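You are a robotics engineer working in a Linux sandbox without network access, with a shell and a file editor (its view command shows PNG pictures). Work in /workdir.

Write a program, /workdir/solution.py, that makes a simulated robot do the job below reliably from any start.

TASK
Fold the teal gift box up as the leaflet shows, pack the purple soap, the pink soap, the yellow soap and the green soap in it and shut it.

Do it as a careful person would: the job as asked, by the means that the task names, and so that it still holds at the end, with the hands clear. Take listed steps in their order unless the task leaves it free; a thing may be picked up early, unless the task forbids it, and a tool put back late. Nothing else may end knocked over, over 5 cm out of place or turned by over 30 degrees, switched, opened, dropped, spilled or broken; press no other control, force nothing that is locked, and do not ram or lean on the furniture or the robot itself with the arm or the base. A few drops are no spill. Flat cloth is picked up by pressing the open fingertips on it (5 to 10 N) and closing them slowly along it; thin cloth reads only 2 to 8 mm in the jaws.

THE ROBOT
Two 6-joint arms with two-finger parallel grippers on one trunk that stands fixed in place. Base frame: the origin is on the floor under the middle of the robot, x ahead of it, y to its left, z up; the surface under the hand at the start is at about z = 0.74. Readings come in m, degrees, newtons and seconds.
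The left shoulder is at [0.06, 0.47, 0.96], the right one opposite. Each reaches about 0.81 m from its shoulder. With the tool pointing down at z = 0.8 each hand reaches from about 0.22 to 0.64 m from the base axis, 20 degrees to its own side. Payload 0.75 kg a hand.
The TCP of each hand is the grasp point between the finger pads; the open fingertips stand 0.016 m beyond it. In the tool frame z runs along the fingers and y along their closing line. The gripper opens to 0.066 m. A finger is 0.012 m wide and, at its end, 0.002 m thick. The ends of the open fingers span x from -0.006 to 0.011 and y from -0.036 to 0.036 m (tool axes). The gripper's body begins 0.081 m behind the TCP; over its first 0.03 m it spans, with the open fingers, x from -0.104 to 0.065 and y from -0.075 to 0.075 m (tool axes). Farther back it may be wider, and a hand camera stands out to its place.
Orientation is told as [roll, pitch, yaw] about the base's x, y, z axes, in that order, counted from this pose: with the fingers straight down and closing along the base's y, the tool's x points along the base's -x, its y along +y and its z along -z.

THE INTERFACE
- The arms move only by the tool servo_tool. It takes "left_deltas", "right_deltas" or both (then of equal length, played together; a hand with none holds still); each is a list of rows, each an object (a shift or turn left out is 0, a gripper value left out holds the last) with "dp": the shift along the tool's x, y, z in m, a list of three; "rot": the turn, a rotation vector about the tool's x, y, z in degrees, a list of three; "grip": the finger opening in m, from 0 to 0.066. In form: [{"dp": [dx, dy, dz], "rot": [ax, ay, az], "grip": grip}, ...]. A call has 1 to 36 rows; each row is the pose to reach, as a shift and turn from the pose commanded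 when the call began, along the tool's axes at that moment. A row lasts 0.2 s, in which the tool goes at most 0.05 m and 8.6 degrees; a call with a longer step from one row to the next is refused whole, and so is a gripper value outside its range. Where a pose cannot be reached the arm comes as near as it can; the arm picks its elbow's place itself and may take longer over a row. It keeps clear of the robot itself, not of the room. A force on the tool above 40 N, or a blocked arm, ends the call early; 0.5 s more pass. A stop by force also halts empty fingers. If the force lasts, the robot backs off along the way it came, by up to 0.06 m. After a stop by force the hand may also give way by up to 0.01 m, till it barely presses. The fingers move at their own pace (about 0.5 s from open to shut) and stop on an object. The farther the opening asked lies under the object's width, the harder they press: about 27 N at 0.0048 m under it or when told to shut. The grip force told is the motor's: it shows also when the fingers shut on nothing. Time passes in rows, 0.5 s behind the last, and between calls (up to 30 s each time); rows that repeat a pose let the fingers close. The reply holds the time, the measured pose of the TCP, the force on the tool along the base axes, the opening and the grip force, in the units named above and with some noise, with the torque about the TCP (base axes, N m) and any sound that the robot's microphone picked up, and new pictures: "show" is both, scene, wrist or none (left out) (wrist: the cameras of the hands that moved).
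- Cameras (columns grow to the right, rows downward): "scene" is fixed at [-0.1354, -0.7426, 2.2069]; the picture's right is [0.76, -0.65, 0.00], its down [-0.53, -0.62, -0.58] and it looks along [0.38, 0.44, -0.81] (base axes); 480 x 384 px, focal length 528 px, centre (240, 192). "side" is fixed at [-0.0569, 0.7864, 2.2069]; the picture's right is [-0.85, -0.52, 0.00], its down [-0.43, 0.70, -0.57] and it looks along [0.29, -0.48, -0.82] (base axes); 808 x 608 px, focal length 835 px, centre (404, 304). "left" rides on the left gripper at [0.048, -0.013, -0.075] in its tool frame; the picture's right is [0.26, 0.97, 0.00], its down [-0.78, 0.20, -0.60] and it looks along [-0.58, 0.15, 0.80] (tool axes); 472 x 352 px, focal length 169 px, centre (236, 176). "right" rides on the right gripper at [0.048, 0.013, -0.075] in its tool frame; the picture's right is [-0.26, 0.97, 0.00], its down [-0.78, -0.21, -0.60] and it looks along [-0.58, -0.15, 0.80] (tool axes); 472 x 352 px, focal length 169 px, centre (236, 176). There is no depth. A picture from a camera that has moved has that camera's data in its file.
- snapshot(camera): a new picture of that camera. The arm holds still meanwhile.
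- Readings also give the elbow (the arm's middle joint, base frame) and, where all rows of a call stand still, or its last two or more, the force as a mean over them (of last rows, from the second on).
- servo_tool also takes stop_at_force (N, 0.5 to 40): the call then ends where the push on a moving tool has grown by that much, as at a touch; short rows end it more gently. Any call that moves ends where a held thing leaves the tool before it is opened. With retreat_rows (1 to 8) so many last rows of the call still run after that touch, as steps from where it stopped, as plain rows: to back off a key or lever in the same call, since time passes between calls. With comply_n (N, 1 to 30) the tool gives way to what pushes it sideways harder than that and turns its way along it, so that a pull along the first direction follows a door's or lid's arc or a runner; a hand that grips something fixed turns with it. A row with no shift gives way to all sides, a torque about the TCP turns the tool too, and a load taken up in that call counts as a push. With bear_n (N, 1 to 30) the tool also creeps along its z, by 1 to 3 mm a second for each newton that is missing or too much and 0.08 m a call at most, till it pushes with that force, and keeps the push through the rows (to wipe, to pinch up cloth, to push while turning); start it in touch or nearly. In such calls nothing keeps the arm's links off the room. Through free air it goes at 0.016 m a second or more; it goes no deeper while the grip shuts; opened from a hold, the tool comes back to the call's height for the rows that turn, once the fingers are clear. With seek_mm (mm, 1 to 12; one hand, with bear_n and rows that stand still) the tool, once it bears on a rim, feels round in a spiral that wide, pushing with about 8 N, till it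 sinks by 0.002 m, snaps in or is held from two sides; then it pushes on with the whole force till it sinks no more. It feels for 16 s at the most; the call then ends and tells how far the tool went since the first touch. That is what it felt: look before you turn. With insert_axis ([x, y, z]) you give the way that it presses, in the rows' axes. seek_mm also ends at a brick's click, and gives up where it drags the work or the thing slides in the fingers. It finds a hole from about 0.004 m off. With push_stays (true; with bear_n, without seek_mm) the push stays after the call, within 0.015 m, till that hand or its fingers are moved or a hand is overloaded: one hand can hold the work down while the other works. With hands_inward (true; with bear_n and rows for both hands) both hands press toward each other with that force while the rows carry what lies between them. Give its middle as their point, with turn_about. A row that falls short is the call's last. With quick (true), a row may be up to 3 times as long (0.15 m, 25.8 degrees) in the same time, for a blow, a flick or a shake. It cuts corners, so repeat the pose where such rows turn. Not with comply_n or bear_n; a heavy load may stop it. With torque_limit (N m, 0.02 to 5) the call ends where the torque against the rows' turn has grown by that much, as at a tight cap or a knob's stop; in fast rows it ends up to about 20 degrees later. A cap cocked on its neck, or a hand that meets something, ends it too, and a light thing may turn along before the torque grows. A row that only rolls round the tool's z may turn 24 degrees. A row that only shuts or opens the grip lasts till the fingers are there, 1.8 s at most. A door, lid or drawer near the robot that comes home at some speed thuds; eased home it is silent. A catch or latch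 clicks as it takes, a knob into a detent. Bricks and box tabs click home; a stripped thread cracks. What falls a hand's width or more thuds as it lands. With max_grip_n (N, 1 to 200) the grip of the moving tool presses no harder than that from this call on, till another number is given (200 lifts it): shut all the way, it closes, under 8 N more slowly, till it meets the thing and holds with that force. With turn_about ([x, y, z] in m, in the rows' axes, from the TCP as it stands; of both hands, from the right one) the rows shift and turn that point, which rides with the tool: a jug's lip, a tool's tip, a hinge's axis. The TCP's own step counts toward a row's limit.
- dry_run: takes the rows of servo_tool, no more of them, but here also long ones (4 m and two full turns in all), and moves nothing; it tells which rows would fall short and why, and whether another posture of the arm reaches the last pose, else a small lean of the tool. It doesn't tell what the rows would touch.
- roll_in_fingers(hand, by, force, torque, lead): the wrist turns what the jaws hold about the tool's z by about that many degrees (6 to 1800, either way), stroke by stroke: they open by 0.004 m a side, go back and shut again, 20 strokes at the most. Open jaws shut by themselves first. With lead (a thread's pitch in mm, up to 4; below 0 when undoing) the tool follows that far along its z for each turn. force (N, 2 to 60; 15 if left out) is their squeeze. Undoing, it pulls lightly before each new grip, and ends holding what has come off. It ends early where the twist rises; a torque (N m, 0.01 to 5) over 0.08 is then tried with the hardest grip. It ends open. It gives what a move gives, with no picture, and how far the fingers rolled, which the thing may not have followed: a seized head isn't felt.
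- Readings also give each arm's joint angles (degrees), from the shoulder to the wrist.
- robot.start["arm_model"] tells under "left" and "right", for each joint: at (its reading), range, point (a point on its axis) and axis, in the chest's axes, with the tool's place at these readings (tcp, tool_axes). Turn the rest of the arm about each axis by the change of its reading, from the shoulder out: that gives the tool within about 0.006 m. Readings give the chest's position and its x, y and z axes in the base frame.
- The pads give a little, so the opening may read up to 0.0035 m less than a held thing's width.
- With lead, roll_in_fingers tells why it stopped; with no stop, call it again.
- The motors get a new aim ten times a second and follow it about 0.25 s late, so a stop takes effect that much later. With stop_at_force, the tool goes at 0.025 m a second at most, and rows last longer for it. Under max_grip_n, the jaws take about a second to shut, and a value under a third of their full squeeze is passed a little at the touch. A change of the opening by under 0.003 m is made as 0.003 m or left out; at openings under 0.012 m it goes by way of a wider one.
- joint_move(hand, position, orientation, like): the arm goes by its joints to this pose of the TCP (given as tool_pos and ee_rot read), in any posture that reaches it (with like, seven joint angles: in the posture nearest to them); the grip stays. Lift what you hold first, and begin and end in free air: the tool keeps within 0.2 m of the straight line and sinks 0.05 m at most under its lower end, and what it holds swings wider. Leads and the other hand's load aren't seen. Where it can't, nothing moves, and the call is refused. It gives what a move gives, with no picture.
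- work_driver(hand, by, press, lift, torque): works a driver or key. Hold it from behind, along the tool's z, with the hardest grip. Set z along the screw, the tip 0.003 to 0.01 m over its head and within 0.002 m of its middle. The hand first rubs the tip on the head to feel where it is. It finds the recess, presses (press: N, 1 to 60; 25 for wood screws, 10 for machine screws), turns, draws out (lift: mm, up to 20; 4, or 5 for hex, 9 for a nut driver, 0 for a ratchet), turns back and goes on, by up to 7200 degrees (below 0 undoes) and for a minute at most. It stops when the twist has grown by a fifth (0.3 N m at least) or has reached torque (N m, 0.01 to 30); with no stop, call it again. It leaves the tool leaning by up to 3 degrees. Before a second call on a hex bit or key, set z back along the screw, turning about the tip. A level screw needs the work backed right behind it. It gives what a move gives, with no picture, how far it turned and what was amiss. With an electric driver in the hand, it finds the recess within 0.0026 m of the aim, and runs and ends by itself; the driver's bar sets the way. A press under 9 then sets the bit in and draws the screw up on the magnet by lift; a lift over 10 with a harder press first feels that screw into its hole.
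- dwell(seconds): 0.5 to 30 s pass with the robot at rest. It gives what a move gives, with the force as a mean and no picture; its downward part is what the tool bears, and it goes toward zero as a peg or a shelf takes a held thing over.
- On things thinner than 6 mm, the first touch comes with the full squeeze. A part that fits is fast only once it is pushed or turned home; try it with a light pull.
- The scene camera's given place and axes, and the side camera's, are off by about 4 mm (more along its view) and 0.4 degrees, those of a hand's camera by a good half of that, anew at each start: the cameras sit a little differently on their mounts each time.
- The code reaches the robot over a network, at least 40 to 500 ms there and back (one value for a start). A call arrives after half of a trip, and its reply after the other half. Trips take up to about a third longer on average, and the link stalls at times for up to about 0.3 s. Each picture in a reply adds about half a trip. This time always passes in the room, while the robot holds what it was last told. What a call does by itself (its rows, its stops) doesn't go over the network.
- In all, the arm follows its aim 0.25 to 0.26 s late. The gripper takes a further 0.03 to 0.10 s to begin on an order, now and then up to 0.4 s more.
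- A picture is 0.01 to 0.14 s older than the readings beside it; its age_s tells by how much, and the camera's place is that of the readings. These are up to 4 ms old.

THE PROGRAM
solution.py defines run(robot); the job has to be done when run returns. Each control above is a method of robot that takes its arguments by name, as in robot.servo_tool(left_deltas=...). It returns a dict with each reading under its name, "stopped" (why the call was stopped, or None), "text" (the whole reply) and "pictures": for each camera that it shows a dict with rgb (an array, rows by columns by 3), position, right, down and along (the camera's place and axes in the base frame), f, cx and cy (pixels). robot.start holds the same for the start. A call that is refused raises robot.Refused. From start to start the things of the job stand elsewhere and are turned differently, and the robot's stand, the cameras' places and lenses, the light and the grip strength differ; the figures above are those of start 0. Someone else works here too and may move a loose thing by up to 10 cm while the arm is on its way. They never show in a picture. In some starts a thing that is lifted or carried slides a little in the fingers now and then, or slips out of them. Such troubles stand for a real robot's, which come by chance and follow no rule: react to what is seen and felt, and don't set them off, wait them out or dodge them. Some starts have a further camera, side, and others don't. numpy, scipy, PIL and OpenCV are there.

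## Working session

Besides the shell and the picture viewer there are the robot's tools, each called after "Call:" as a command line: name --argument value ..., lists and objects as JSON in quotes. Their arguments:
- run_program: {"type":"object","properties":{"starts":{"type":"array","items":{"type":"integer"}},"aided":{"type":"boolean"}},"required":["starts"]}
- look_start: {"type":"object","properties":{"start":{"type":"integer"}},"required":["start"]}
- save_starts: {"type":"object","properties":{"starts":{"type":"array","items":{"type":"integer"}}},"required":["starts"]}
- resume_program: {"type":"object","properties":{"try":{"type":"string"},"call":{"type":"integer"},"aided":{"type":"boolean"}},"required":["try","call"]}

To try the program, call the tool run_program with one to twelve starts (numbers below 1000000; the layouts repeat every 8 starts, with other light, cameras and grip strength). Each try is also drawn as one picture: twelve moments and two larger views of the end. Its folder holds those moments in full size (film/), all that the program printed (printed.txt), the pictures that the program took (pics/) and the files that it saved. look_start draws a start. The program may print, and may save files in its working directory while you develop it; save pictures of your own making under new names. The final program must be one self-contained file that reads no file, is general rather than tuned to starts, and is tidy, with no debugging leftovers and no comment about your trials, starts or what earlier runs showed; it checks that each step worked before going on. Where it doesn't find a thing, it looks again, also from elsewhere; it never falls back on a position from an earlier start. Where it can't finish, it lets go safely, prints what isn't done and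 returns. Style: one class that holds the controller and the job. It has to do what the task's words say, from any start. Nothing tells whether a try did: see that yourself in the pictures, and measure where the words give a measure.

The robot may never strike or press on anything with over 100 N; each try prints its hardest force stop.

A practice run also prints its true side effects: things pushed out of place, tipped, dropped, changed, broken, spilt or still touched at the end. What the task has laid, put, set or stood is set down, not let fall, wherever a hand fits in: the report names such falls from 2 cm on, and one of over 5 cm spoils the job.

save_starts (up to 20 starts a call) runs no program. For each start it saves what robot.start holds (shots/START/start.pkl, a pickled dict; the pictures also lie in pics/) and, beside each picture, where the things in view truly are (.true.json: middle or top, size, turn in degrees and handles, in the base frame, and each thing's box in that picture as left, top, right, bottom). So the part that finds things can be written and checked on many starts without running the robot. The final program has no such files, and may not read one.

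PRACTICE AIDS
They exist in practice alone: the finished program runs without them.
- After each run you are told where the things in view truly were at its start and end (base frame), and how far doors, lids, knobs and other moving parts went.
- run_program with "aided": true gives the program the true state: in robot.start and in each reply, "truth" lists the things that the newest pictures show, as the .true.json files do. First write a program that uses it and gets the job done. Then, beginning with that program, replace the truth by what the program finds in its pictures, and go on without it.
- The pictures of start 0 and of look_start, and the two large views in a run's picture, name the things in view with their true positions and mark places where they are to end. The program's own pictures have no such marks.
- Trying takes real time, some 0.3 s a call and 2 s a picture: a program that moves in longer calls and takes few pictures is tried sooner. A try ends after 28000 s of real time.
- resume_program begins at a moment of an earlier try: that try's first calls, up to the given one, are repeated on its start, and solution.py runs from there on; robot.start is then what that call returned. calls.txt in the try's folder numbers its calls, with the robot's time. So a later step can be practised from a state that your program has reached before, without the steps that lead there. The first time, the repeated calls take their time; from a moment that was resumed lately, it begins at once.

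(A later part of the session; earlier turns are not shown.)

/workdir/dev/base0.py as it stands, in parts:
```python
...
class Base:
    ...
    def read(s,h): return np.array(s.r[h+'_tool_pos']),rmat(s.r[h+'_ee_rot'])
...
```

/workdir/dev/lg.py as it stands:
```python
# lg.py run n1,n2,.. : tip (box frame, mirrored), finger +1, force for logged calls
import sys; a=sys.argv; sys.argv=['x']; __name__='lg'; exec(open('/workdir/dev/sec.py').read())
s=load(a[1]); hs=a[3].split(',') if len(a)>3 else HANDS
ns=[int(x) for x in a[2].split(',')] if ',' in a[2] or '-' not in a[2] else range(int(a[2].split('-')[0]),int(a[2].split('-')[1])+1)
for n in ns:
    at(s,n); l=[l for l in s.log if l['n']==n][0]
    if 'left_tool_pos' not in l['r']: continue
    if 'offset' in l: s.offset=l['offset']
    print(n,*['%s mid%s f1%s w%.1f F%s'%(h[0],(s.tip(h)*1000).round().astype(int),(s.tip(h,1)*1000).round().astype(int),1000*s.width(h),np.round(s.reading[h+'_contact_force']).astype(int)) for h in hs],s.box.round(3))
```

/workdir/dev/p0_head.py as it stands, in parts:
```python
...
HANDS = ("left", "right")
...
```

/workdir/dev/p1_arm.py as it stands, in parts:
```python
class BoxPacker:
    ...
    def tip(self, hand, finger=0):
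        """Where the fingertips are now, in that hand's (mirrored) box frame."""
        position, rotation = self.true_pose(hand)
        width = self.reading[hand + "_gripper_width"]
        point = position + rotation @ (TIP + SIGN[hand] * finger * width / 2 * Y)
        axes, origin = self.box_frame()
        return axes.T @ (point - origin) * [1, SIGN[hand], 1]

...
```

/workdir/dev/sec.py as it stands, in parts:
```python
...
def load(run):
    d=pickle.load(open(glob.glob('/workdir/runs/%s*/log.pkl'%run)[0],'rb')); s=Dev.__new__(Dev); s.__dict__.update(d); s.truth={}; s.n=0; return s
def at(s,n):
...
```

View /tmp/v.png

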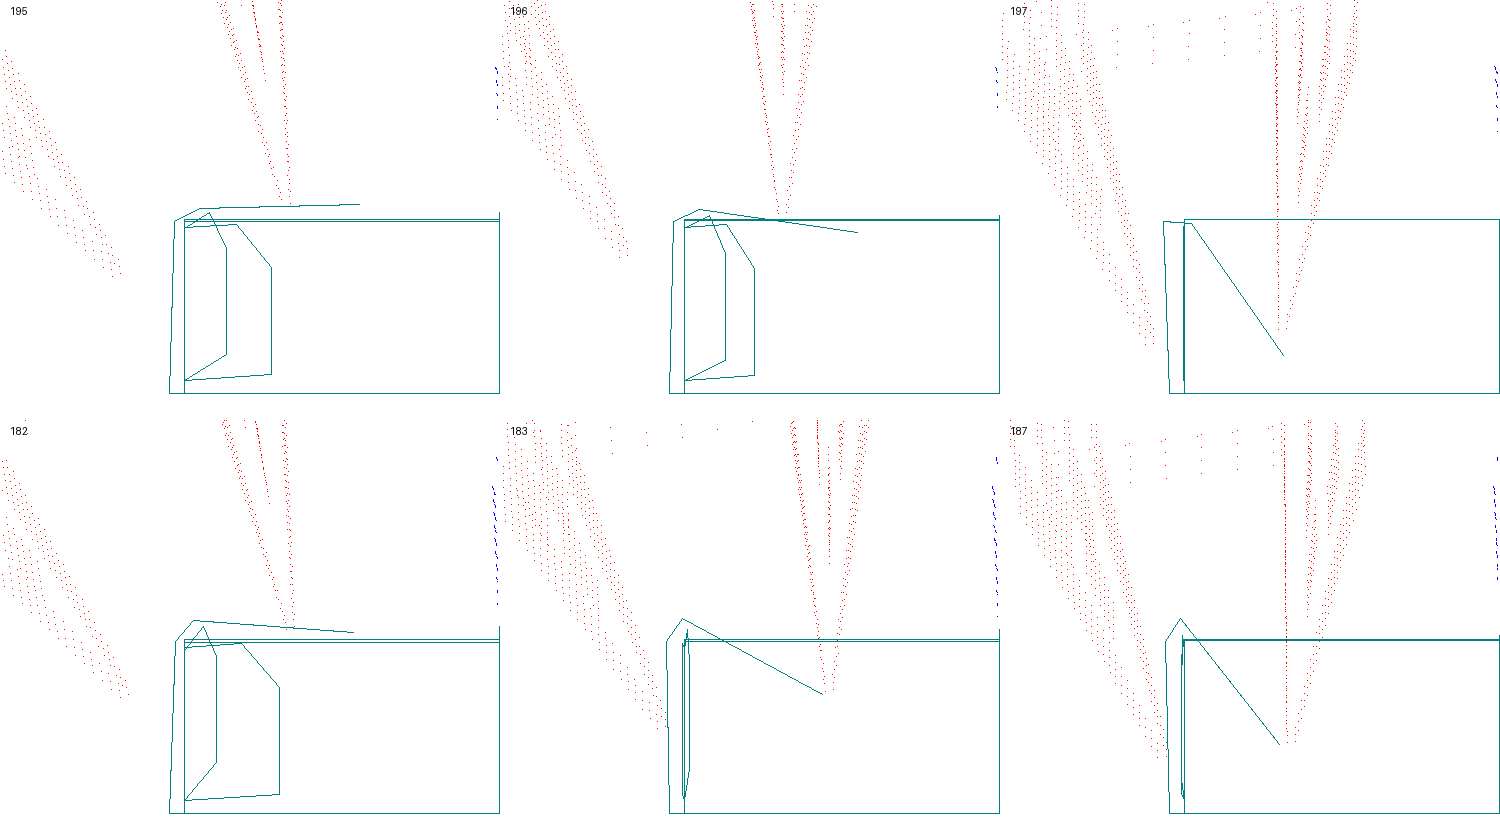

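```bash
cd /workdir && cat > dev/forces.py <<'E'
# forces.py run [limit]: calls whose force reading is high
import sys; a=sys.argv; sys.argv=['x']; __name__='lg'; exec(open('/workdir/dev/sec.py').read())
P=builtins.print; lim=float(a[2]) if len(a)>2 else 30
for f in sorted(glob.glob('/workdir/runs/%s*/log.pkl'%a[1])):
    s=load(f.split('/')[-2]); last={}; out=[]
    for l in s.log:
        r=l['r']
        for h in HANDS:
            if h+'_contact_force' not in r: continue
            F=np.array(r[h+'_contact_force']); n=np.linalg.norm(F)
            if n>lim and l['n']-last.get(h,-9)>1:
                at(s,l['n']); out.append('%d%s %s %.0fN z%.0f j%d'%(l['n'],h[0],l.get('who',''),n,1000*s.tip(h)[2],r[h+'_joint angles'][5]))
            if n>lim: last[h]=l['n']
    P(f.split('/')[-2],' | '.join(out))
E
python3 dev/forces.py 067 26; python3 dev/lg.py 067_start1 189-193 right;  python3 dev/lg.py 067_start1 210-213 right; python3 dev/lg.py 067_start8 55-58 ;python3 dev/lg.py 067_start8 70-72; python3 dev/lg.py 067_start8 111-112
```

```text
067_start1 192r  28N z8 j67 | 196l  34N z40 j21 | 211r  26N z3 j69 | 228r  26N z10 j69
067_start2 207r  27N z8 j68 | 240l  37N z56 j20
067_start5 201r  27N z47 j55 | 209r  28N z47 j54 | 211l  33N z45 j56
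067_start6 168r  27N z7 j63 | 172l  37N z41 j26 | 206l  28N z33 j22 | 223r  26N z2 j66 | 225r  36N z2 j66
067_start7 197l  29N z38 j25 | 227r  30N z10 j68
067_start8 138l  35N z5 j33
189 r mid[ 26 115   8] f1[ 27 136   8] w41.8 F[2 2 3] [ 0.382  0.004  0.741 -0.778]
190 r mid[ 26 111   8] f1[ 26 117   7] w11.8 F[-13 -12   3] [ 0.382  0.005  0.741 -0.583]
191 r mid[ 26 111   8] f1[ 26 112   8] w1.9 F[-8 -8  2] [ 0.382  0.005  0.741 -0.364]
192 r mid[ 27 112   8] f1[ 27 113   8] w1.9 F[-10  -9  24] [ 0.382  0.006  0.741 -0.07 ]
193 r mid[ 27 112   8] f1[ 27 113   8] w1.9 F[-4 -3 24] [ 0.382  0.006  0.741 -0.07 ]
210 r mid[ 18 119   4] f1[ 18 140   4] w42.8 F[-2 -2 24] [ 0.393  0.017  0.741 -2.297]
211 r mid[ 17 105   3] f1[ 17 112   3] w13.3 F[-14 -11  19] [ 0.392  0.013  0.741 -2.002]
212 r mid[ 18 111   4] f1[ 18 112   4] w1.9 F[-4 -3 20] [ 0.393  0.018  0.741 -2.002]
213 r mid[ 17 111   4] f1[ 17 112   4] w1.9 F[6 5 2] [ 0.394  0.018  0.741 -1.791]
55 l mid[-82 140  26] f1[-76 166   8] w65.3 F[-2  3  5] r mid[ 88 164 169] f1[120 164 169] w63.8 F[ 5  3 -4] [ 0.289 -0.001  0.741  0.215]
56 l mid[-82 140  26] f1[-76 166   8] w65.3 F[-2  2  6] r mid[-5  2 21] f1[21  2 21] w51.7 F[0 0 5] [ 0.289 -0.001  0.741  0.215]
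57 l mid[-84 137  26] f1[-78 163   8] w65.3 F[-1  2  5] r mid[-8  3  7] f1[16  3  7] w49.3 F[-4 -8 18] [0.29  0.002 0.741 0.015]
58 l mid[-83 135  13] f1[-78 162  -5] w65.3 F[-5  6  6] r mid[-8  3  7] f1[16  3  7] w49.3 F[-3 -8 18] [0.29  0.002 0.741 0.015]
70 l mid[-69 139  27] f1[-63 165   9] w65.3 F[ 2 -2  5] r mid[ 98 160 159] f1[131 160 158] w65.9 F[ 2  2 -6] [ 0.283 -0.007  0.741  0.321]
71 l mid[-70 138  27] f1[-64 165   9] w65.3 F[ 1 -1  4] r mid[-9 11  7] f1[16 11  6] w50.0 F[-3 -6 12] [ 0.283 -0.006  0.741  0.522]
72 l mid[-74 131  27] f1[-68 158   9] w65.3 F[-1  1 -1] r mid[-9 11  7] f1[16 10  7] w50.2 F[-4 -6  2] [0.287 0.002 0.741 0.215]
111 l mid[ 27 140  19] f1[ 28 165  15] w51.0 F[ 1 -2  5] r mid[ 33 133  23] f1[ 33 158  19] w50.8 F[3 2 4] [ 0.28   0.011  0.741 -0.493]
112 l mid[ 29 141   5] f1[ 28 165   2] w49.6 F[ 3 -3  6] r mid[ 32 134   5] f1[ 32 159   1] w51.0 F[-2 -2  2] [ 0.28   0.011  0.741 -0.493]
```

```bash
cd /workdir; wc -l dev/p*.py
```

```text
  180 dev/p0_head.py
  335 dev/p1_arm.py
  400 dev/p2_cal.py
  472 dev/p4_fold.py
    2 dev/part.py
 1389 total
```

```bash
cd /workdir; cat dev/p0_head.py dev/p1_arm.py
```

```text
import re
from contextlib import suppress
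from functools import partial

import cv2
import numpy as np
from scipy.ndimage import map_coordinates
from scipy.optimize import least_squares
from scipy.spatial.transform import Rotation

HANDS = ("left", "right")
SIGN = {"left": 1, "right": -1}
OTHER = {"left": "right", "right": "left"}
X, Y, Z = np.eye(3)
DOWN = np.diag([-1.0, 1.0, -1.0])  # tool axes at roll, pitch, yaw = 0
TIP = np.array([0.0015, 0.0, 0.016])  # middle of the fingertips, tool frame
OPEN = 0.066
CARD = 0.003
SOAP = np.array([0.062, 0.036, 0.018])
SOAP_HUES = {"purple": (240, 305), "pink": (315, 375), "yellow": (44, 75), "green": (100, 152)}
SLOTS = (0.073, 0.0245, -0.0245, -0.073)  # the soaps' places across the tray
CLEAR = 0.21  # the folding needs the table free this far to both sides
STIFFNESS = np.array([0.75, 4.8, 5.0, 0.5, 0.9, 0.2])  # of the joints, N m per degree

# How far joint offsets (degrees), the box (m, degrees) and a single picture's camera (mm, degrees) may be off.
SURVEY_SPREAD = {"offset": [1, 1, 1, 3, 3, 3], "box": [0.01, 0.01, 0.003, 2], "camera": [1.2] * 3 + [0.25] * 3}
LOOK_SPREAD = {"offset": [0.2, 0.2, 0.2, 0.5, 0.5, 0.5], "box": [0.01, 0.01, 0.0002, 4], "camera": [0.3] * 3 + [0.1] * 3}

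# Silhouette edges of the +y finger (tool frame, y counted from the jaw face).
FINGER_EDGES = np.array([
    [[-0.0012, 0.0001, 0.0160], [-0.0204, 0.0054, -0.0366]],
    [[-0.0018, 0.0002, 0.0150], [0.0040, 0.0001, 0.0165]],
    [[0.0074, 0.0034, 0.0186], [0.0174, 0.0222, -0.0284]],
    [[-0.0186, 0.0079, -0.0590], [-0.0186, 0.0079, -0.0694]]])


def turn(axis, degrees):
    axis = np.asarray(axis, float)
    return Rotation.from_rotvec(np.radians(degrees) * axis / np.linalg.norm(axis)).as_matrix()


def from_vector(vector):
    return Rotation.from_rotvec(vector).as_matrix()


def to_vector(matrix):
    return Rotation.from_matrix(matrix).as_rotvec()


def mirrored(points):
    return [(x, -y) for x, y in points[::-1]]


def blank_panels():
    """The cut pattern in the box frame (x toward the lid, y to the left):
    name -> (parent, point on the crease, crease axis, outline)."""
    def whole(half):
        return half + mirrored(half)

    panels = {
        "base": (None, None, None, whole([(-0.0592, 0.1114), (0.0592, 0.1114)])),
        "front": ("base", (-0.0592, 0), Y, whole([(-0.1002, 0.1114), (-0.0592, 0.1114)])),
        "top": ("front", (-0.1002, 0), Y, whole([(-0.1069, 0.109), (-0.1002, 0.109)])),
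        "inner": ("top", (-0.1069, 0), Y, whole([(-0.145, 0.1067), (-0.1069, 0.109)])),
        "back": ("base", (0.0592, 0), -Y, whole([(0.0592, 0.1114), (0.1003, 0.1114)])),
        "lid": ("back", (0.1003, 0), -Y, whole([(0.1003, 0.108), (0.2087, 0.108)])),
        "tuck": ("lid", (0.2087, 0), -Y, whole([(0.2087, 0.1017), (0.2407, 0.091)]))}
    for hand, sign in SIGN.items():
        put = list if sign > 0 else mirrored
        side = hand + " side"
        ear = [(0.0557, 0.1145), (0.0557, 0.151), (0.086, 0.151), (0.106, 0.140), (0.106, 0.1145)]
        panels[side] = ("base", (0, sign * 0.1114), sign * X, put(
            [(-0.0557, 0.1114), (-0.0557, 0.1528), (0.0557, 0.1528), (0.0557, 0.1114)]))
        panels[hand + " front ear"] = (side, (-0.0557, 0), Y, put([(-x, y) for x, y in ear[::-1]]))
        panels[hand + " back ear"] = (side, (0.0557, 0), -Y, put(ear))
        panels[hand + " wing"] = ("lid", (0, sign * 0.107), sign * X, put(
            [(0.106, 0.107), (0.1123, 0.121), (0.1267, 0.1317), (0.1443, 0.140),
             (0.189, 0.140), (0.2017, 0.107)]))
    return panels


def blank_map():
    """Each panel's number, from 1, on a 1 mm grid about the box frame's origin."""
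    grid = np.zeros((1000, 1000), np.uint8)
    for number, (*_, outline) in enumerate(PANELS.values(), 1):
        cv2.fillPoly(grid, [np.round((np.array(outline)[:, ::-1] + 0.5) * 16000).astype(np.int32)], number, shift=4)
    return grid


def blank_rims():
    """Points round every panel: the panel's index, the point and the outward normal."""
    rims = []
    for index, (*_, outline) in enumerate(PANELS.values()):
        for start, end in zip(np.array(outline), np.roll(outline, -1, 0)):
            length = np.linalg.norm(end - start)
            along = (end - start) / length
            for point in start + np.arange(0.003, length - 0.002, 0.004)[:, None] * along:
                on_tab = point[0] < -0.14 and 0.04 < abs(point[1]) < 0.082
                if not on_tab:
                    rims.append((index, [*point, 0], [-along[1], along[0], 0]))
    return [np.array(column) for column in zip(*rims)]


PANELS = blank_panels()
BLANK = blank_map()
RIMS = blank_rims()


def panel_poses(folds):
    """Rotation and shift of each panel in the box frame for these crease angles."""
    poses = {}
    for name, (parent, point, axis, _) in PANELS.items():
        if parent is None:
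            poses[name] = (np.eye(3), np.zeros(3))
            continue
        rotation = turn(axis, folds.get(name, 0.0))
        pivot = np.array([*point, CARD / 2])
        outer, shift = poses[parent]
        poses[name] = (outer @ rotation, outer @ (pivot - rotation @ pivot) + shift)
    return poses


def placed_panels(box, folds):
    """Rotations and shifts of all panels in the base frame."""
    rotations, shifts = (np.array(column) for column in zip(*panel_poses(folds).values()))
    axes = turn(Z, box[3])
    return axes @ rotations, shifts @ axes.T + box[:3]


def rays_through(view, pixels):
    return np.concatenate([(pixels - view["centre"]) / view["f"], np.ones_like(pixels[..., :1])], -1) @ view["axes"]


def covered(view, pixels, panels):
    """Which of these pixels show the card."""
    rotations, shifts = panels
    eyes = np.einsum("pij,pi->pj", rotations, view["position"] - shifts)[:, None]
    ways = rays_through(view, pixels) @ rotations
    reach = (CARD / 2 - eyes[..., 2]) / (ways[..., 2] + 1e-12)
    cells = np.clip((eyes[..., :2] + reach[..., None] * ways[..., :2]) * 1000 + 500.5, 0, 999).astype(int)
    return ((BLANK[cells[..., 0], cells[..., 1]] == np.arange(1, len(shifts) + 1)[:, None]) & (reach > 0)).any(0)


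def project(view, points):
    local = (points - view["position"]) @ view["axes"].T
    depth = np.maximum(local[..., 2:], 1e-3)
    return view["centre"] + view["f"] * local[..., :2] / depth


def on_level(view, pixels, height):
    rays = rays_through(view, pixels)
    return view["position"] + rays * (height - view["position"][2]) / np.minimum(rays[..., 2:], -1e-3)


def profiles(image, pixels, normals, offsets):
    """The image sampled along a short line through each pixel."""
    at = pixels[:, None] + offsets[None, :, None] * normals[:, None] - 0.5
    return map_coordinates(image, [at[..., 1], at[..., 0]], order=1, cval=np.nan)


def peaks(score, offsets):
    """Height and sub-sample place of each row's highest peak."""
    rows = np.arange(len(score))
    best = score.argmax(1)
    inner = np.clip(best, 2, score.shape[1] - 3)
    height = score[rows, best] * (best == inner)
    near = np.arange(-2, 3)
    weight = np.maximum(score[rows[:, None], inner[:, None] + near] - 0.6 * height[:, None], 1e-9)
    return height, (weight * offsets[inner[:, None] + near]).sum(1) / weight.sum(1)


def soften(residual, scale):
    """Residuals whose squares give a Cauchy loss."""
    return np.sign(residual) * scale * np.sqrt(np.log1p((residual / scale) ** 2))


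class Trouble(Exception):
    """A step of the job did not work."""


class BoxPacker:
    def __init__(self, robot):
        self.robot = robot
        self.reading = robot.start
        self.chain = {hand: self.load_chain(robot.start["arm_model"][hand]) for hand in HANDS}
        self.offset = {hand: np.zeros(6) for hand in HANDS}  # true minus read joint angles
        self.calibrated = dict(self.offset)  # the offsets as the survey found them
        self.mount = {hand: np.zeros(6) for hand in HANDS}  # hand camera's error on its mount
        self.grip = {hand: robot.start[hand + "_gripper_width"] for hand in HANDS}
        self.aim, self.command, self.heading, self.goal = {}, {}, {}, {}
        self.lag_data = {hand: [] for hand in HANDS}
        self.lag = {hand: self.fit_lag(hand) for hand in HANDS}
        for hand in HANDS:
            self.resync(hand)
        self.box = np.array([0, 0, 0.74, 0.0])  # x, y, z of the floor panel's middle, and its yaw
        self.folds = dict.fromkeys(PANELS, 0.0)  # the creases' angles
        self.edge = None  # x of the table's front edge
        self.soaps = {}  # x, y, z, yaw where each was last seen
        self.packed = {}  # the slot of each soap that is in the box
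        self.carrier = None  # the hand that holds a soap

    # ---- arm kinematics ----

    def load_chain(self, model):
        used = [0, 1, 3, 4, 5, 6]
        chest = np.array(self.reading["chest position"])
        axis = np.array(model["axis"])[used]
        return {"at": np.array(model["at"])[used], "range": np.array(model["range"])[used],
                "point": np.array(model["point"])[used] + chest,
                "axis": axis / np.linalg.norm(axis, axis=1)[:, None],
                "tcp": np.array(model["tcp"]) + chest,
                "tool": Rotation.from_matrix(np.array(model["tool_axes"]).T).as_matrix()}

    def links(self, hand, joints):
        """TCP, tool axes, and a point and the axis of each joint."""
        chain = self.chain[hand]
        turns = from_vector(chain["axis"] * np.radians(joints - chain["at"])[:, None])
        rotation, shift, points, axes = np.eye(3), np.zeros(3), [], []
        for point, axis, local in zip(chain["point"], chain["axis"], turns):
            points.append(rotation @ point + shift)
            axes.append(rotation @ axis)
            shift = rotation @ (point - local @ point) + shift
            rotation = rotation @ local
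        return rotation @ chain["tcp"] + shift, rotation @ chain["tool"], np.array(points), np.array(axes)

    def solve_joints(self, hand, position, rotation, seed):
        """Joint angles near the seed for a TCP pose, and whether the arm can take them."""
        joints = np.array(seed, float)
        for _ in range(60):
            at, tool, points, axes = self.links(hand, joints)
            error = np.r_[position - at, to_vector(rotation @ tool.T)]
            if np.abs(error).max() < 1e-5:
                break
            jacobian = np.vstack([np.cross(axes, at - points).T, axes.T])
            step = np.degrees(np.linalg.solve(jacobian.T @ jacobian + 1e-6 * np.eye(6), jacobian.T @ error))
            joints += step * min(1.0, 15.0 / np.abs(step).max())
        low, high = self.chain[hand]["range"].T
        inside = np.all(joints > low + 3) and np.all(joints < high - 3) and joints[2] > 20
        return joints, bool(inside and np.abs(error).max() < 1e-3)

    def read_pose(self, hand):
        rotation = Rotation.from_euler("xyz", self.reading[hand + "_ee_rot"], degrees=True).as_matrix()
        return np.array(self.reading[hand + "_tool_pos"]), rotation @ DOWN

    def read_joints(self, hand):
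        coarse = np.array(self.reading[hand + "_joint angles"])[[0, 1, 3, 4, 5, 6]]
        return self.solve_joints(hand, *self.read_pose(hand), coarse)[0]

    def true_pose(self, hand, joints=None):
        joints = self.read_joints(hand) if joints is None else joints
        return self.links(hand, joints + self.offset[hand])[:2]

    # ---- soft joints: sag and friction are learned and fed forward ----

    def lag_terms(self, hand, joints, heading):
        """Per joint: its gravity load, the way it last moved, and a constant."""
        at, tool, points, axes = self.links(hand, joints)
        masses = [(1, 0.8, 0.3 * points[1] + 0.7 * points[2]), (2, 0.32, 0.4 * points[2] + 0.6 * points[3]),
                  (3, 0.41, 0.3 * points[3] + 0.7 * points[4]), (4, 0.12, 0.5 * (points[4] + points[5])),
                  (5, 0.75, at + tool @ [-0.012, 0, -0.105])]
        load = np.zeros(6)
        for last, mass, centre in masses:
            arm = np.cross(centre - points[:last + 1], -9.81 * mass * Z)
            load[:last + 1] += (arm * axes[:last + 1]).sum(1)
        return np.stack([load, -heading, np.ones(6)], 1)

    def fit_lag(self, hand):
        prior = np.array([[0, 0.1, 0], [0.14, 0.75, 0], [0.11, 0.4, 0], [0, 0.15, 0], [0, 0.15, 0], [0, 0.15, 0]])
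        spread = np.array([[0.01, 0.1, 0.2], [0.05, 0.3, 0.5], [0.05, 0.2, 0.3],
                           [0.2, 0.1, 0.2], [0.2, 0.1, 0.2], [0.01, 0.1, 0.2]])
        fitted = []
        for j in range(6):
            rows = [terms[j] / 0.15 for terms, _ in self.lag_data[hand][-25:]]
            values = [lag[j] / 0.15 for _, lag in self.lag_data[hand][-25:]]
            rows += list(np.diag(1 / spread[j]))
            values += list(prior[j] / spread[j])
            fitted.append(np.linalg.lstsq(np.array(rows), np.array(values), rcond=None)[0])
        return np.array(fitted)

    def resync(self, hand):
        """Start afresh from the measured pose, as the robot does after a stop."""
        self.aim[hand] = self.read_joints(hand)
        self.command[hand] = self.links(hand, self.aim[hand])[:2]
        self.heading[hand] = np.zeros(6)
        self.rebase(hand)

    def call(self, control, **arguments):
        try:
            reply = getattr(self.robot, control)(**arguments)
        except self.robot.Refused as refusal:
            raise Trouble("the robot refused a move: %s" % refusal) from refusal
        if control not in ("snapshot", "dry_run"):
            self.reading = reply
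        return reply

    def rows(self, hand, poses):
        origin, axes = self.command[hand]
        return [{"dp": (axes.T @ (position - origin)).tolist(), "rot": np.degrees(to_vector(axes.T @ rotation)).tolist(),
                 "grip": float(np.clip(grip, 0, OPEN))} for position, rotation, grip in poses]

    def play(self, tracks, hold=1, show="none", free=False, **options):
        """Run both hands' lists of (read joint angles, grip, the joints' give), one row each."""
        commands = {}
        for hand, track in tracks.items():
            commands[hand] = []
            for joints, grip, give in track:
                self.heading[hand] = np.clip(self.heading[hand] + (joints - self.aim[hand]) / 0.08, -1, 1)
                self.aim[hand], self.grip[hand] = joints, grip
                lag = (self.lag_terms(hand, joints, self.heading[hand]) * self.lag[hand]).sum(1)
                commands[hand].append((*self.links(hand, joints + give - lag)[:2], grip))
            commands[hand] += commands[hand][-1:] * hold
        count, first = len(next(iter(commands.values()))), 0
        while first < count:
            rows = {hand + "_deltas": self.rows(hand, poses[first:first + 36]) for hand, poses in commands.items()}
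            reply = self.call("servo_tool", show=show if first + 36 >= count else "none", **rows, **options)
            if reply["stopped"] and "left the tool" in reply["stopped"]:
                first += int(re.search(r"row (\d+)", reply["stopped"]).group(1))
                first = min(first, count - 1)
                for hand in HANDS:
                    commands.setdefault(hand, [(*self.command[hand], self.grip[hand])] * count)
                    self.command[hand] = self.read_pose(hand)
            elif reply["stopped"] or "out of reach" in reply["text"]:
                for hand in HANDS if reply["stopped"] else commands:
                    self.resync(hand)
                raise Trouble("the arm was stopped: " + str(reply["stopped"] or "out of reach"))
            else:
                first = min(first + 36, count)
                self.command.update({hand: poses[first - 1][:2] for hand, poses in commands.items()})
        if free:
            for hand in tracks:
                self.learn_lag(hand)
        return reply

    def learn_lag(self, hand):
        joints = self.read_joints(hand)
        lag = joints - self.solve_joints(hand, *self.command[hand], joints)[0]
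        if np.abs(lag).max() < 4:
            self.lag_data[hand].append((self.lag_terms(hand, joints, self.heading[hand]), lag))
            self.lag[hand] = self.fit_lag(hand)

    def give(self, hand, joints, force):
        """By how much the joints give when the fingertips push with this force."""
        at, tool, points, axes = self.links(hand, joints)
        return np.cross(axes, at + tool @ TIP - points) @ force / STIFFNESS

    def tilt_and_roll(self, hand, start, goal):
        """The turn between two goals as a tilt and a roll, taken the way round that the wrist allows."""
        change = start[1].T @ goal[1]
        axis = np.cross(Z, change[:, 2])
        tilt = axis * np.arccos(np.clip(change[2, 2], -1, 1)) / (np.linalg.norm(axis) + 1e-12)
        roll = to_vector(from_vector(-tilt) @ change)[2]
        if abs(roll) > 1:
            joints = self.solve_joints(hand, goal[0], start[1] @ from_vector(tilt), start[4])[0]
            sense = np.sign(self.links(hand, joints)[3][5] @ goal[1][:, 2])
            if abs(joints[5] + sense * np.degrees(roll)) > 180:
                roll -= np.sign(roll) * 2 * np.pi
        return tilt, roll * Z

    def follow(self, paths, step=0.025, swing=5.5, **options):
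        """Lead the hands in step through lists of goals (true TCP position, rotation, grip, push)."""
        length = max(len(path) for path in paths.values())
        last = {hand: self.goal[hand] for hand in paths}
        tracks = {hand: [] for hand in paths}
        for index in range(length):
            goals = {hand: path[min(index, len(path) - 1)] for hand, path in paths.items()}
            tips = {hand: (last[hand][0] + last[hand][1] @ TIP, goals[hand][0] + goals[hand][1] @ TIP) for hand in paths}
            turns = {hand: self.tilt_and_roll(hand, last[hand], goals[hand]) for hand in paths}
            count = 1 + int(max(max(np.linalg.norm(tips[hand][1] - tips[hand][0]) / step,
                                    np.degrees(np.linalg.norm(sum(turns[hand]))) / swing,
                                    np.linalg.norm(goals[hand][3] - last[hand][3]) / 2.1) for hand in paths))
            for hand, (position, rotation, grip, push) in goals.items():
                _, from_rotation, from_grip, from_push, joints = last[hand]
                grip = from_grip if grip is None else grip
                for part in np.arange(1, count + 1) / count:
                    axes = from_rotation @ from_vector(turns[hand][0] * part) @ from_vector(turns[hand][1] * part)
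                    tip = tips[hand][0] + (tips[hand][1] - tips[hand][0]) * part
                    joints, possible = self.solve_joints(hand, tip - axes @ TIP, axes, joints)
                    if not possible:
                        raise Trouble("the %s hand cannot reach %s" % (hand, np.round(position, 3)))
                    give = self.give(hand, joints, from_push + (push - from_push) * part)
                    tracks[hand].append((joints - self.offset[hand], from_grip + (grip - from_grip) * part, give))
                last[hand] = (position, rotation, grip, push, joints)
        self.goal.update(last)
        return self.play(tracks, **options)

    def steer(self, paths, limit, **options):
        """Follow the paths goal by goal, and push up to limit harder where a soft waist joint gave way."""
        extra = {hand: np.zeros(3) for hand in paths}
        for goals in zip(*paths.values()):
            self.follow({hand: [(*goal[:3], goal[3] + extra[hand])] for hand, goal in zip(paths, goals)}, **options)
            for hand in paths:
                at, tool, points, axes = self.links(hand, self.aim[hand])
                lever = np.cross(axes[0], at + tool @ TIP - points[0])
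                force = extra[hand] + (self.aim[hand] - self.read_joints(hand))[0] * STIFFNESS[0] * lever / (lever @ lever)
                extra[hand] = force * min(1.0, limit / (np.linalg.norm(force) + 1e-9))
            self.report("steer")

    def rebase(self, hand):
        """Take the joints' present aim as the goal to go on from."""
        joints = self.aim[hand] + self.offset[hand]
        self.goal[hand] = (*self.links(hand, joints)[:2], self.grip[hand], np.zeros(3), joints)

    # ---- poses in the box frame, given for the left hand and mirrored for the right ----

    def box_frame(self, frame=None):
        frame = self.box if frame is None else frame
        return turn(Z, frame[3]), frame[:3]

    def pose(self, hand, tip, yaw=-90.0, lean=0.0, toward=90.0, grip=None, finger=0, push=(0, 0, 0), frame=None):
        """The goal that puts the fingertips' middle (or finger +1 or -1) at tip. The tool
        is turned by yaw, then its wrist leans by lean toward that compass direction."""
        mirror = np.diag([1.0, SIGN[hand], 1.0])
        rotation = turn(turn(Z, toward) @ Y, lean) @ turn(Z, yaw) @ DOWN
        width = self.grip[hand] if grip is None else grip
        position = np.asarray(tip, float) - rotation @ (TIP + finger * width / 2 * Y)
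        axes, origin = self.box_frame(frame)
        return origin + axes @ mirror @ position, axes @ mirror @ rotation @ mirror, grip, axes @ mirror @ push

    def tip(self, hand, finger=0):
        """Where the fingertips are now, in that hand's (mirrored) box frame."""
        position, rotation = self.true_pose(hand)
        width = self.reading[hand + "_gripper_width"]
        point = position + rotation @ (TIP + SIGN[hand] * finger * width / 2 * Y)
        axes, origin = self.box_frame()
        return axes.T @ (point - origin) * [1, SIGN[hand], 1]

    def headroom(self):
        """A height over the table that clears the box."""
        rotations, shifts = placed_panels(np.zeros(4), self.folds)
        return max(((rotations[RIMS[0], 2] * RIMS[1]).sum(1) + shifts[RIMS[0], 2]).max() + 0.028, 0.07)

    def raised(self, goal, height=None):
        """The goal without push, lifted till both open fingertips are that high over the table."""
        position, rotation, grip = goal[:3]
        lowest = (position + rotation @ TIP)[2] - abs(rotation[2, 1]) * OPEN / 2 - self.box[2]
        height = self.headroom() if height is None else height
        return position + max(height - lowest, 0) * Z, rotation, grip, np.zeros(3)

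    def travel(self, goals, height=None, **options):
        """Bring the hands to these goals by way of that height."""
        paths = {hand: [self.raised(self.goal[hand], height), self.raised(goal, height), goal]
                 for hand, goal in goals.items()}
        return self.follow(paths, free=True, **options)

    def both(self, goals, **options):
        """Lead both hands through the goals that a function gives for a hand."""
        return self.follow({hand: goals(hand) for hand in HANDS}, **options)

    def wait(self, seconds):
        self.call("dwell", seconds=seconds)

    def width(self, hand):
        return self.reading[hand + "_gripper_width"]

    def grasp(self, hands, force, least, most):
        """Shut the fingers with that force on something whose thickness lies between least and most."""
        self.follow({hand: [(*self.goal[hand][:2], 0.0, self.goal[hand][3])] for hand in hands}, hold=5, max_grip_n=force)
        self.check_grip(hands, least, most)

    def check_grip(self, hands, least, most):
        for hand in hands:
            if not least < self.width(hand) < most:
                raise Trouble("the %s hand holds %.1f mm" % (hand, 1000 * self.width(hand)))

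    def release(self, hands, width):
        self.follow({hand: [(*self.goal[hand][:2], width, np.zeros(3))] for hand in hands}, hold=2)

    def let_go(self, hand, height=None):
        self.follow({hand: [self.raised(self.goal[hand], -1), self.raised(self.goal[hand], height)]})

    def back_off(self):
        """Set down what is carried, open the fingers and draw both hands back the way that they point."""
        def draw(hand, shift, **options):
            position, rotation, grip = self.goal[hand][:3]
            with suppress(Trouble):
                self.follow({hand: [(position + shift, rotation, grip, np.zeros(3))]}, step=0.01, **options)
        for hand in HANDS:
            self.resync(hand)
        if self.carrier and self.width(self.carrier) > 0.012:
            draw(self.carrier, (0.008 - self.tip(self.carrier)[2]) * Z, stop_at_force=12)
        self.carrier = None
        with suppress(Trouble):
            self.both(lambda hand: [(*self.goal[hand][:2], min(self.width(hand) + 0.025, OPEN), np.zeros(3))], hold=2)
        for hand in HANDS:
            draw(hand, -0.04 * self.goal[hand][1][:, 2])

    def reaches(self, hand, goal):
        return self.solve_joints(hand, goal[0], goal[1], self.goal[hand][4])[1]

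    def room_missing(self, hand, goal):
        """How far a goal has to move away from the robot's body before the arm will take it."""
        poses = []
        for shift in (0.05 * X + 0.1 * Z, 0.05 * X, -0.003 * X):
            joints = self.solve_joints(hand, goal[0] + shift, goal[1], self.goal[hand][4])[0] - self.offset[hand]
            sag = (self.lag_terms(hand, joints, np.zeros(6)) * self.lag[hand]).sum(1)
            poses.append((*self.links(hand, joints - sag)[:2], OPEN))
        short = re.search(r"short by ([\d.]+) m", self.call("dry_run", **{hand + "_deltas": self.rows(hand, poses)})["text"])
        return float(short.group(1)) if short else 0.0

    def table(self):
        """The robot's own frame, at the table's height."""
        return self.box * [0, 0, 1, 0]

    def over_box(self, hand):
        """The pose from which the hand's camera sees the whole box."""
        return self.pose(hand, (0.38, 0.165, 0.17), -90, 35, grip=OPEN, frame=self.table())

    def over_side(self, hand):
        """The pose from which the hand's camera sees its side of the table."""
        return self.pose(hand, (0.42, 0.33, 0.19), -90, 15, grip=OPEN, frame=self.table())

    def rise_to(self, pose, hands=HANDS):
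        """Lift the hands over everything and take them to that pose."""
        self.follow({hand: [self.raised(self.goal[hand], -1), self.raised(self.goal[hand], self.headroom() + 0.03), pose(hand)]
                     for hand in hands}, hold=2, free=True)
```

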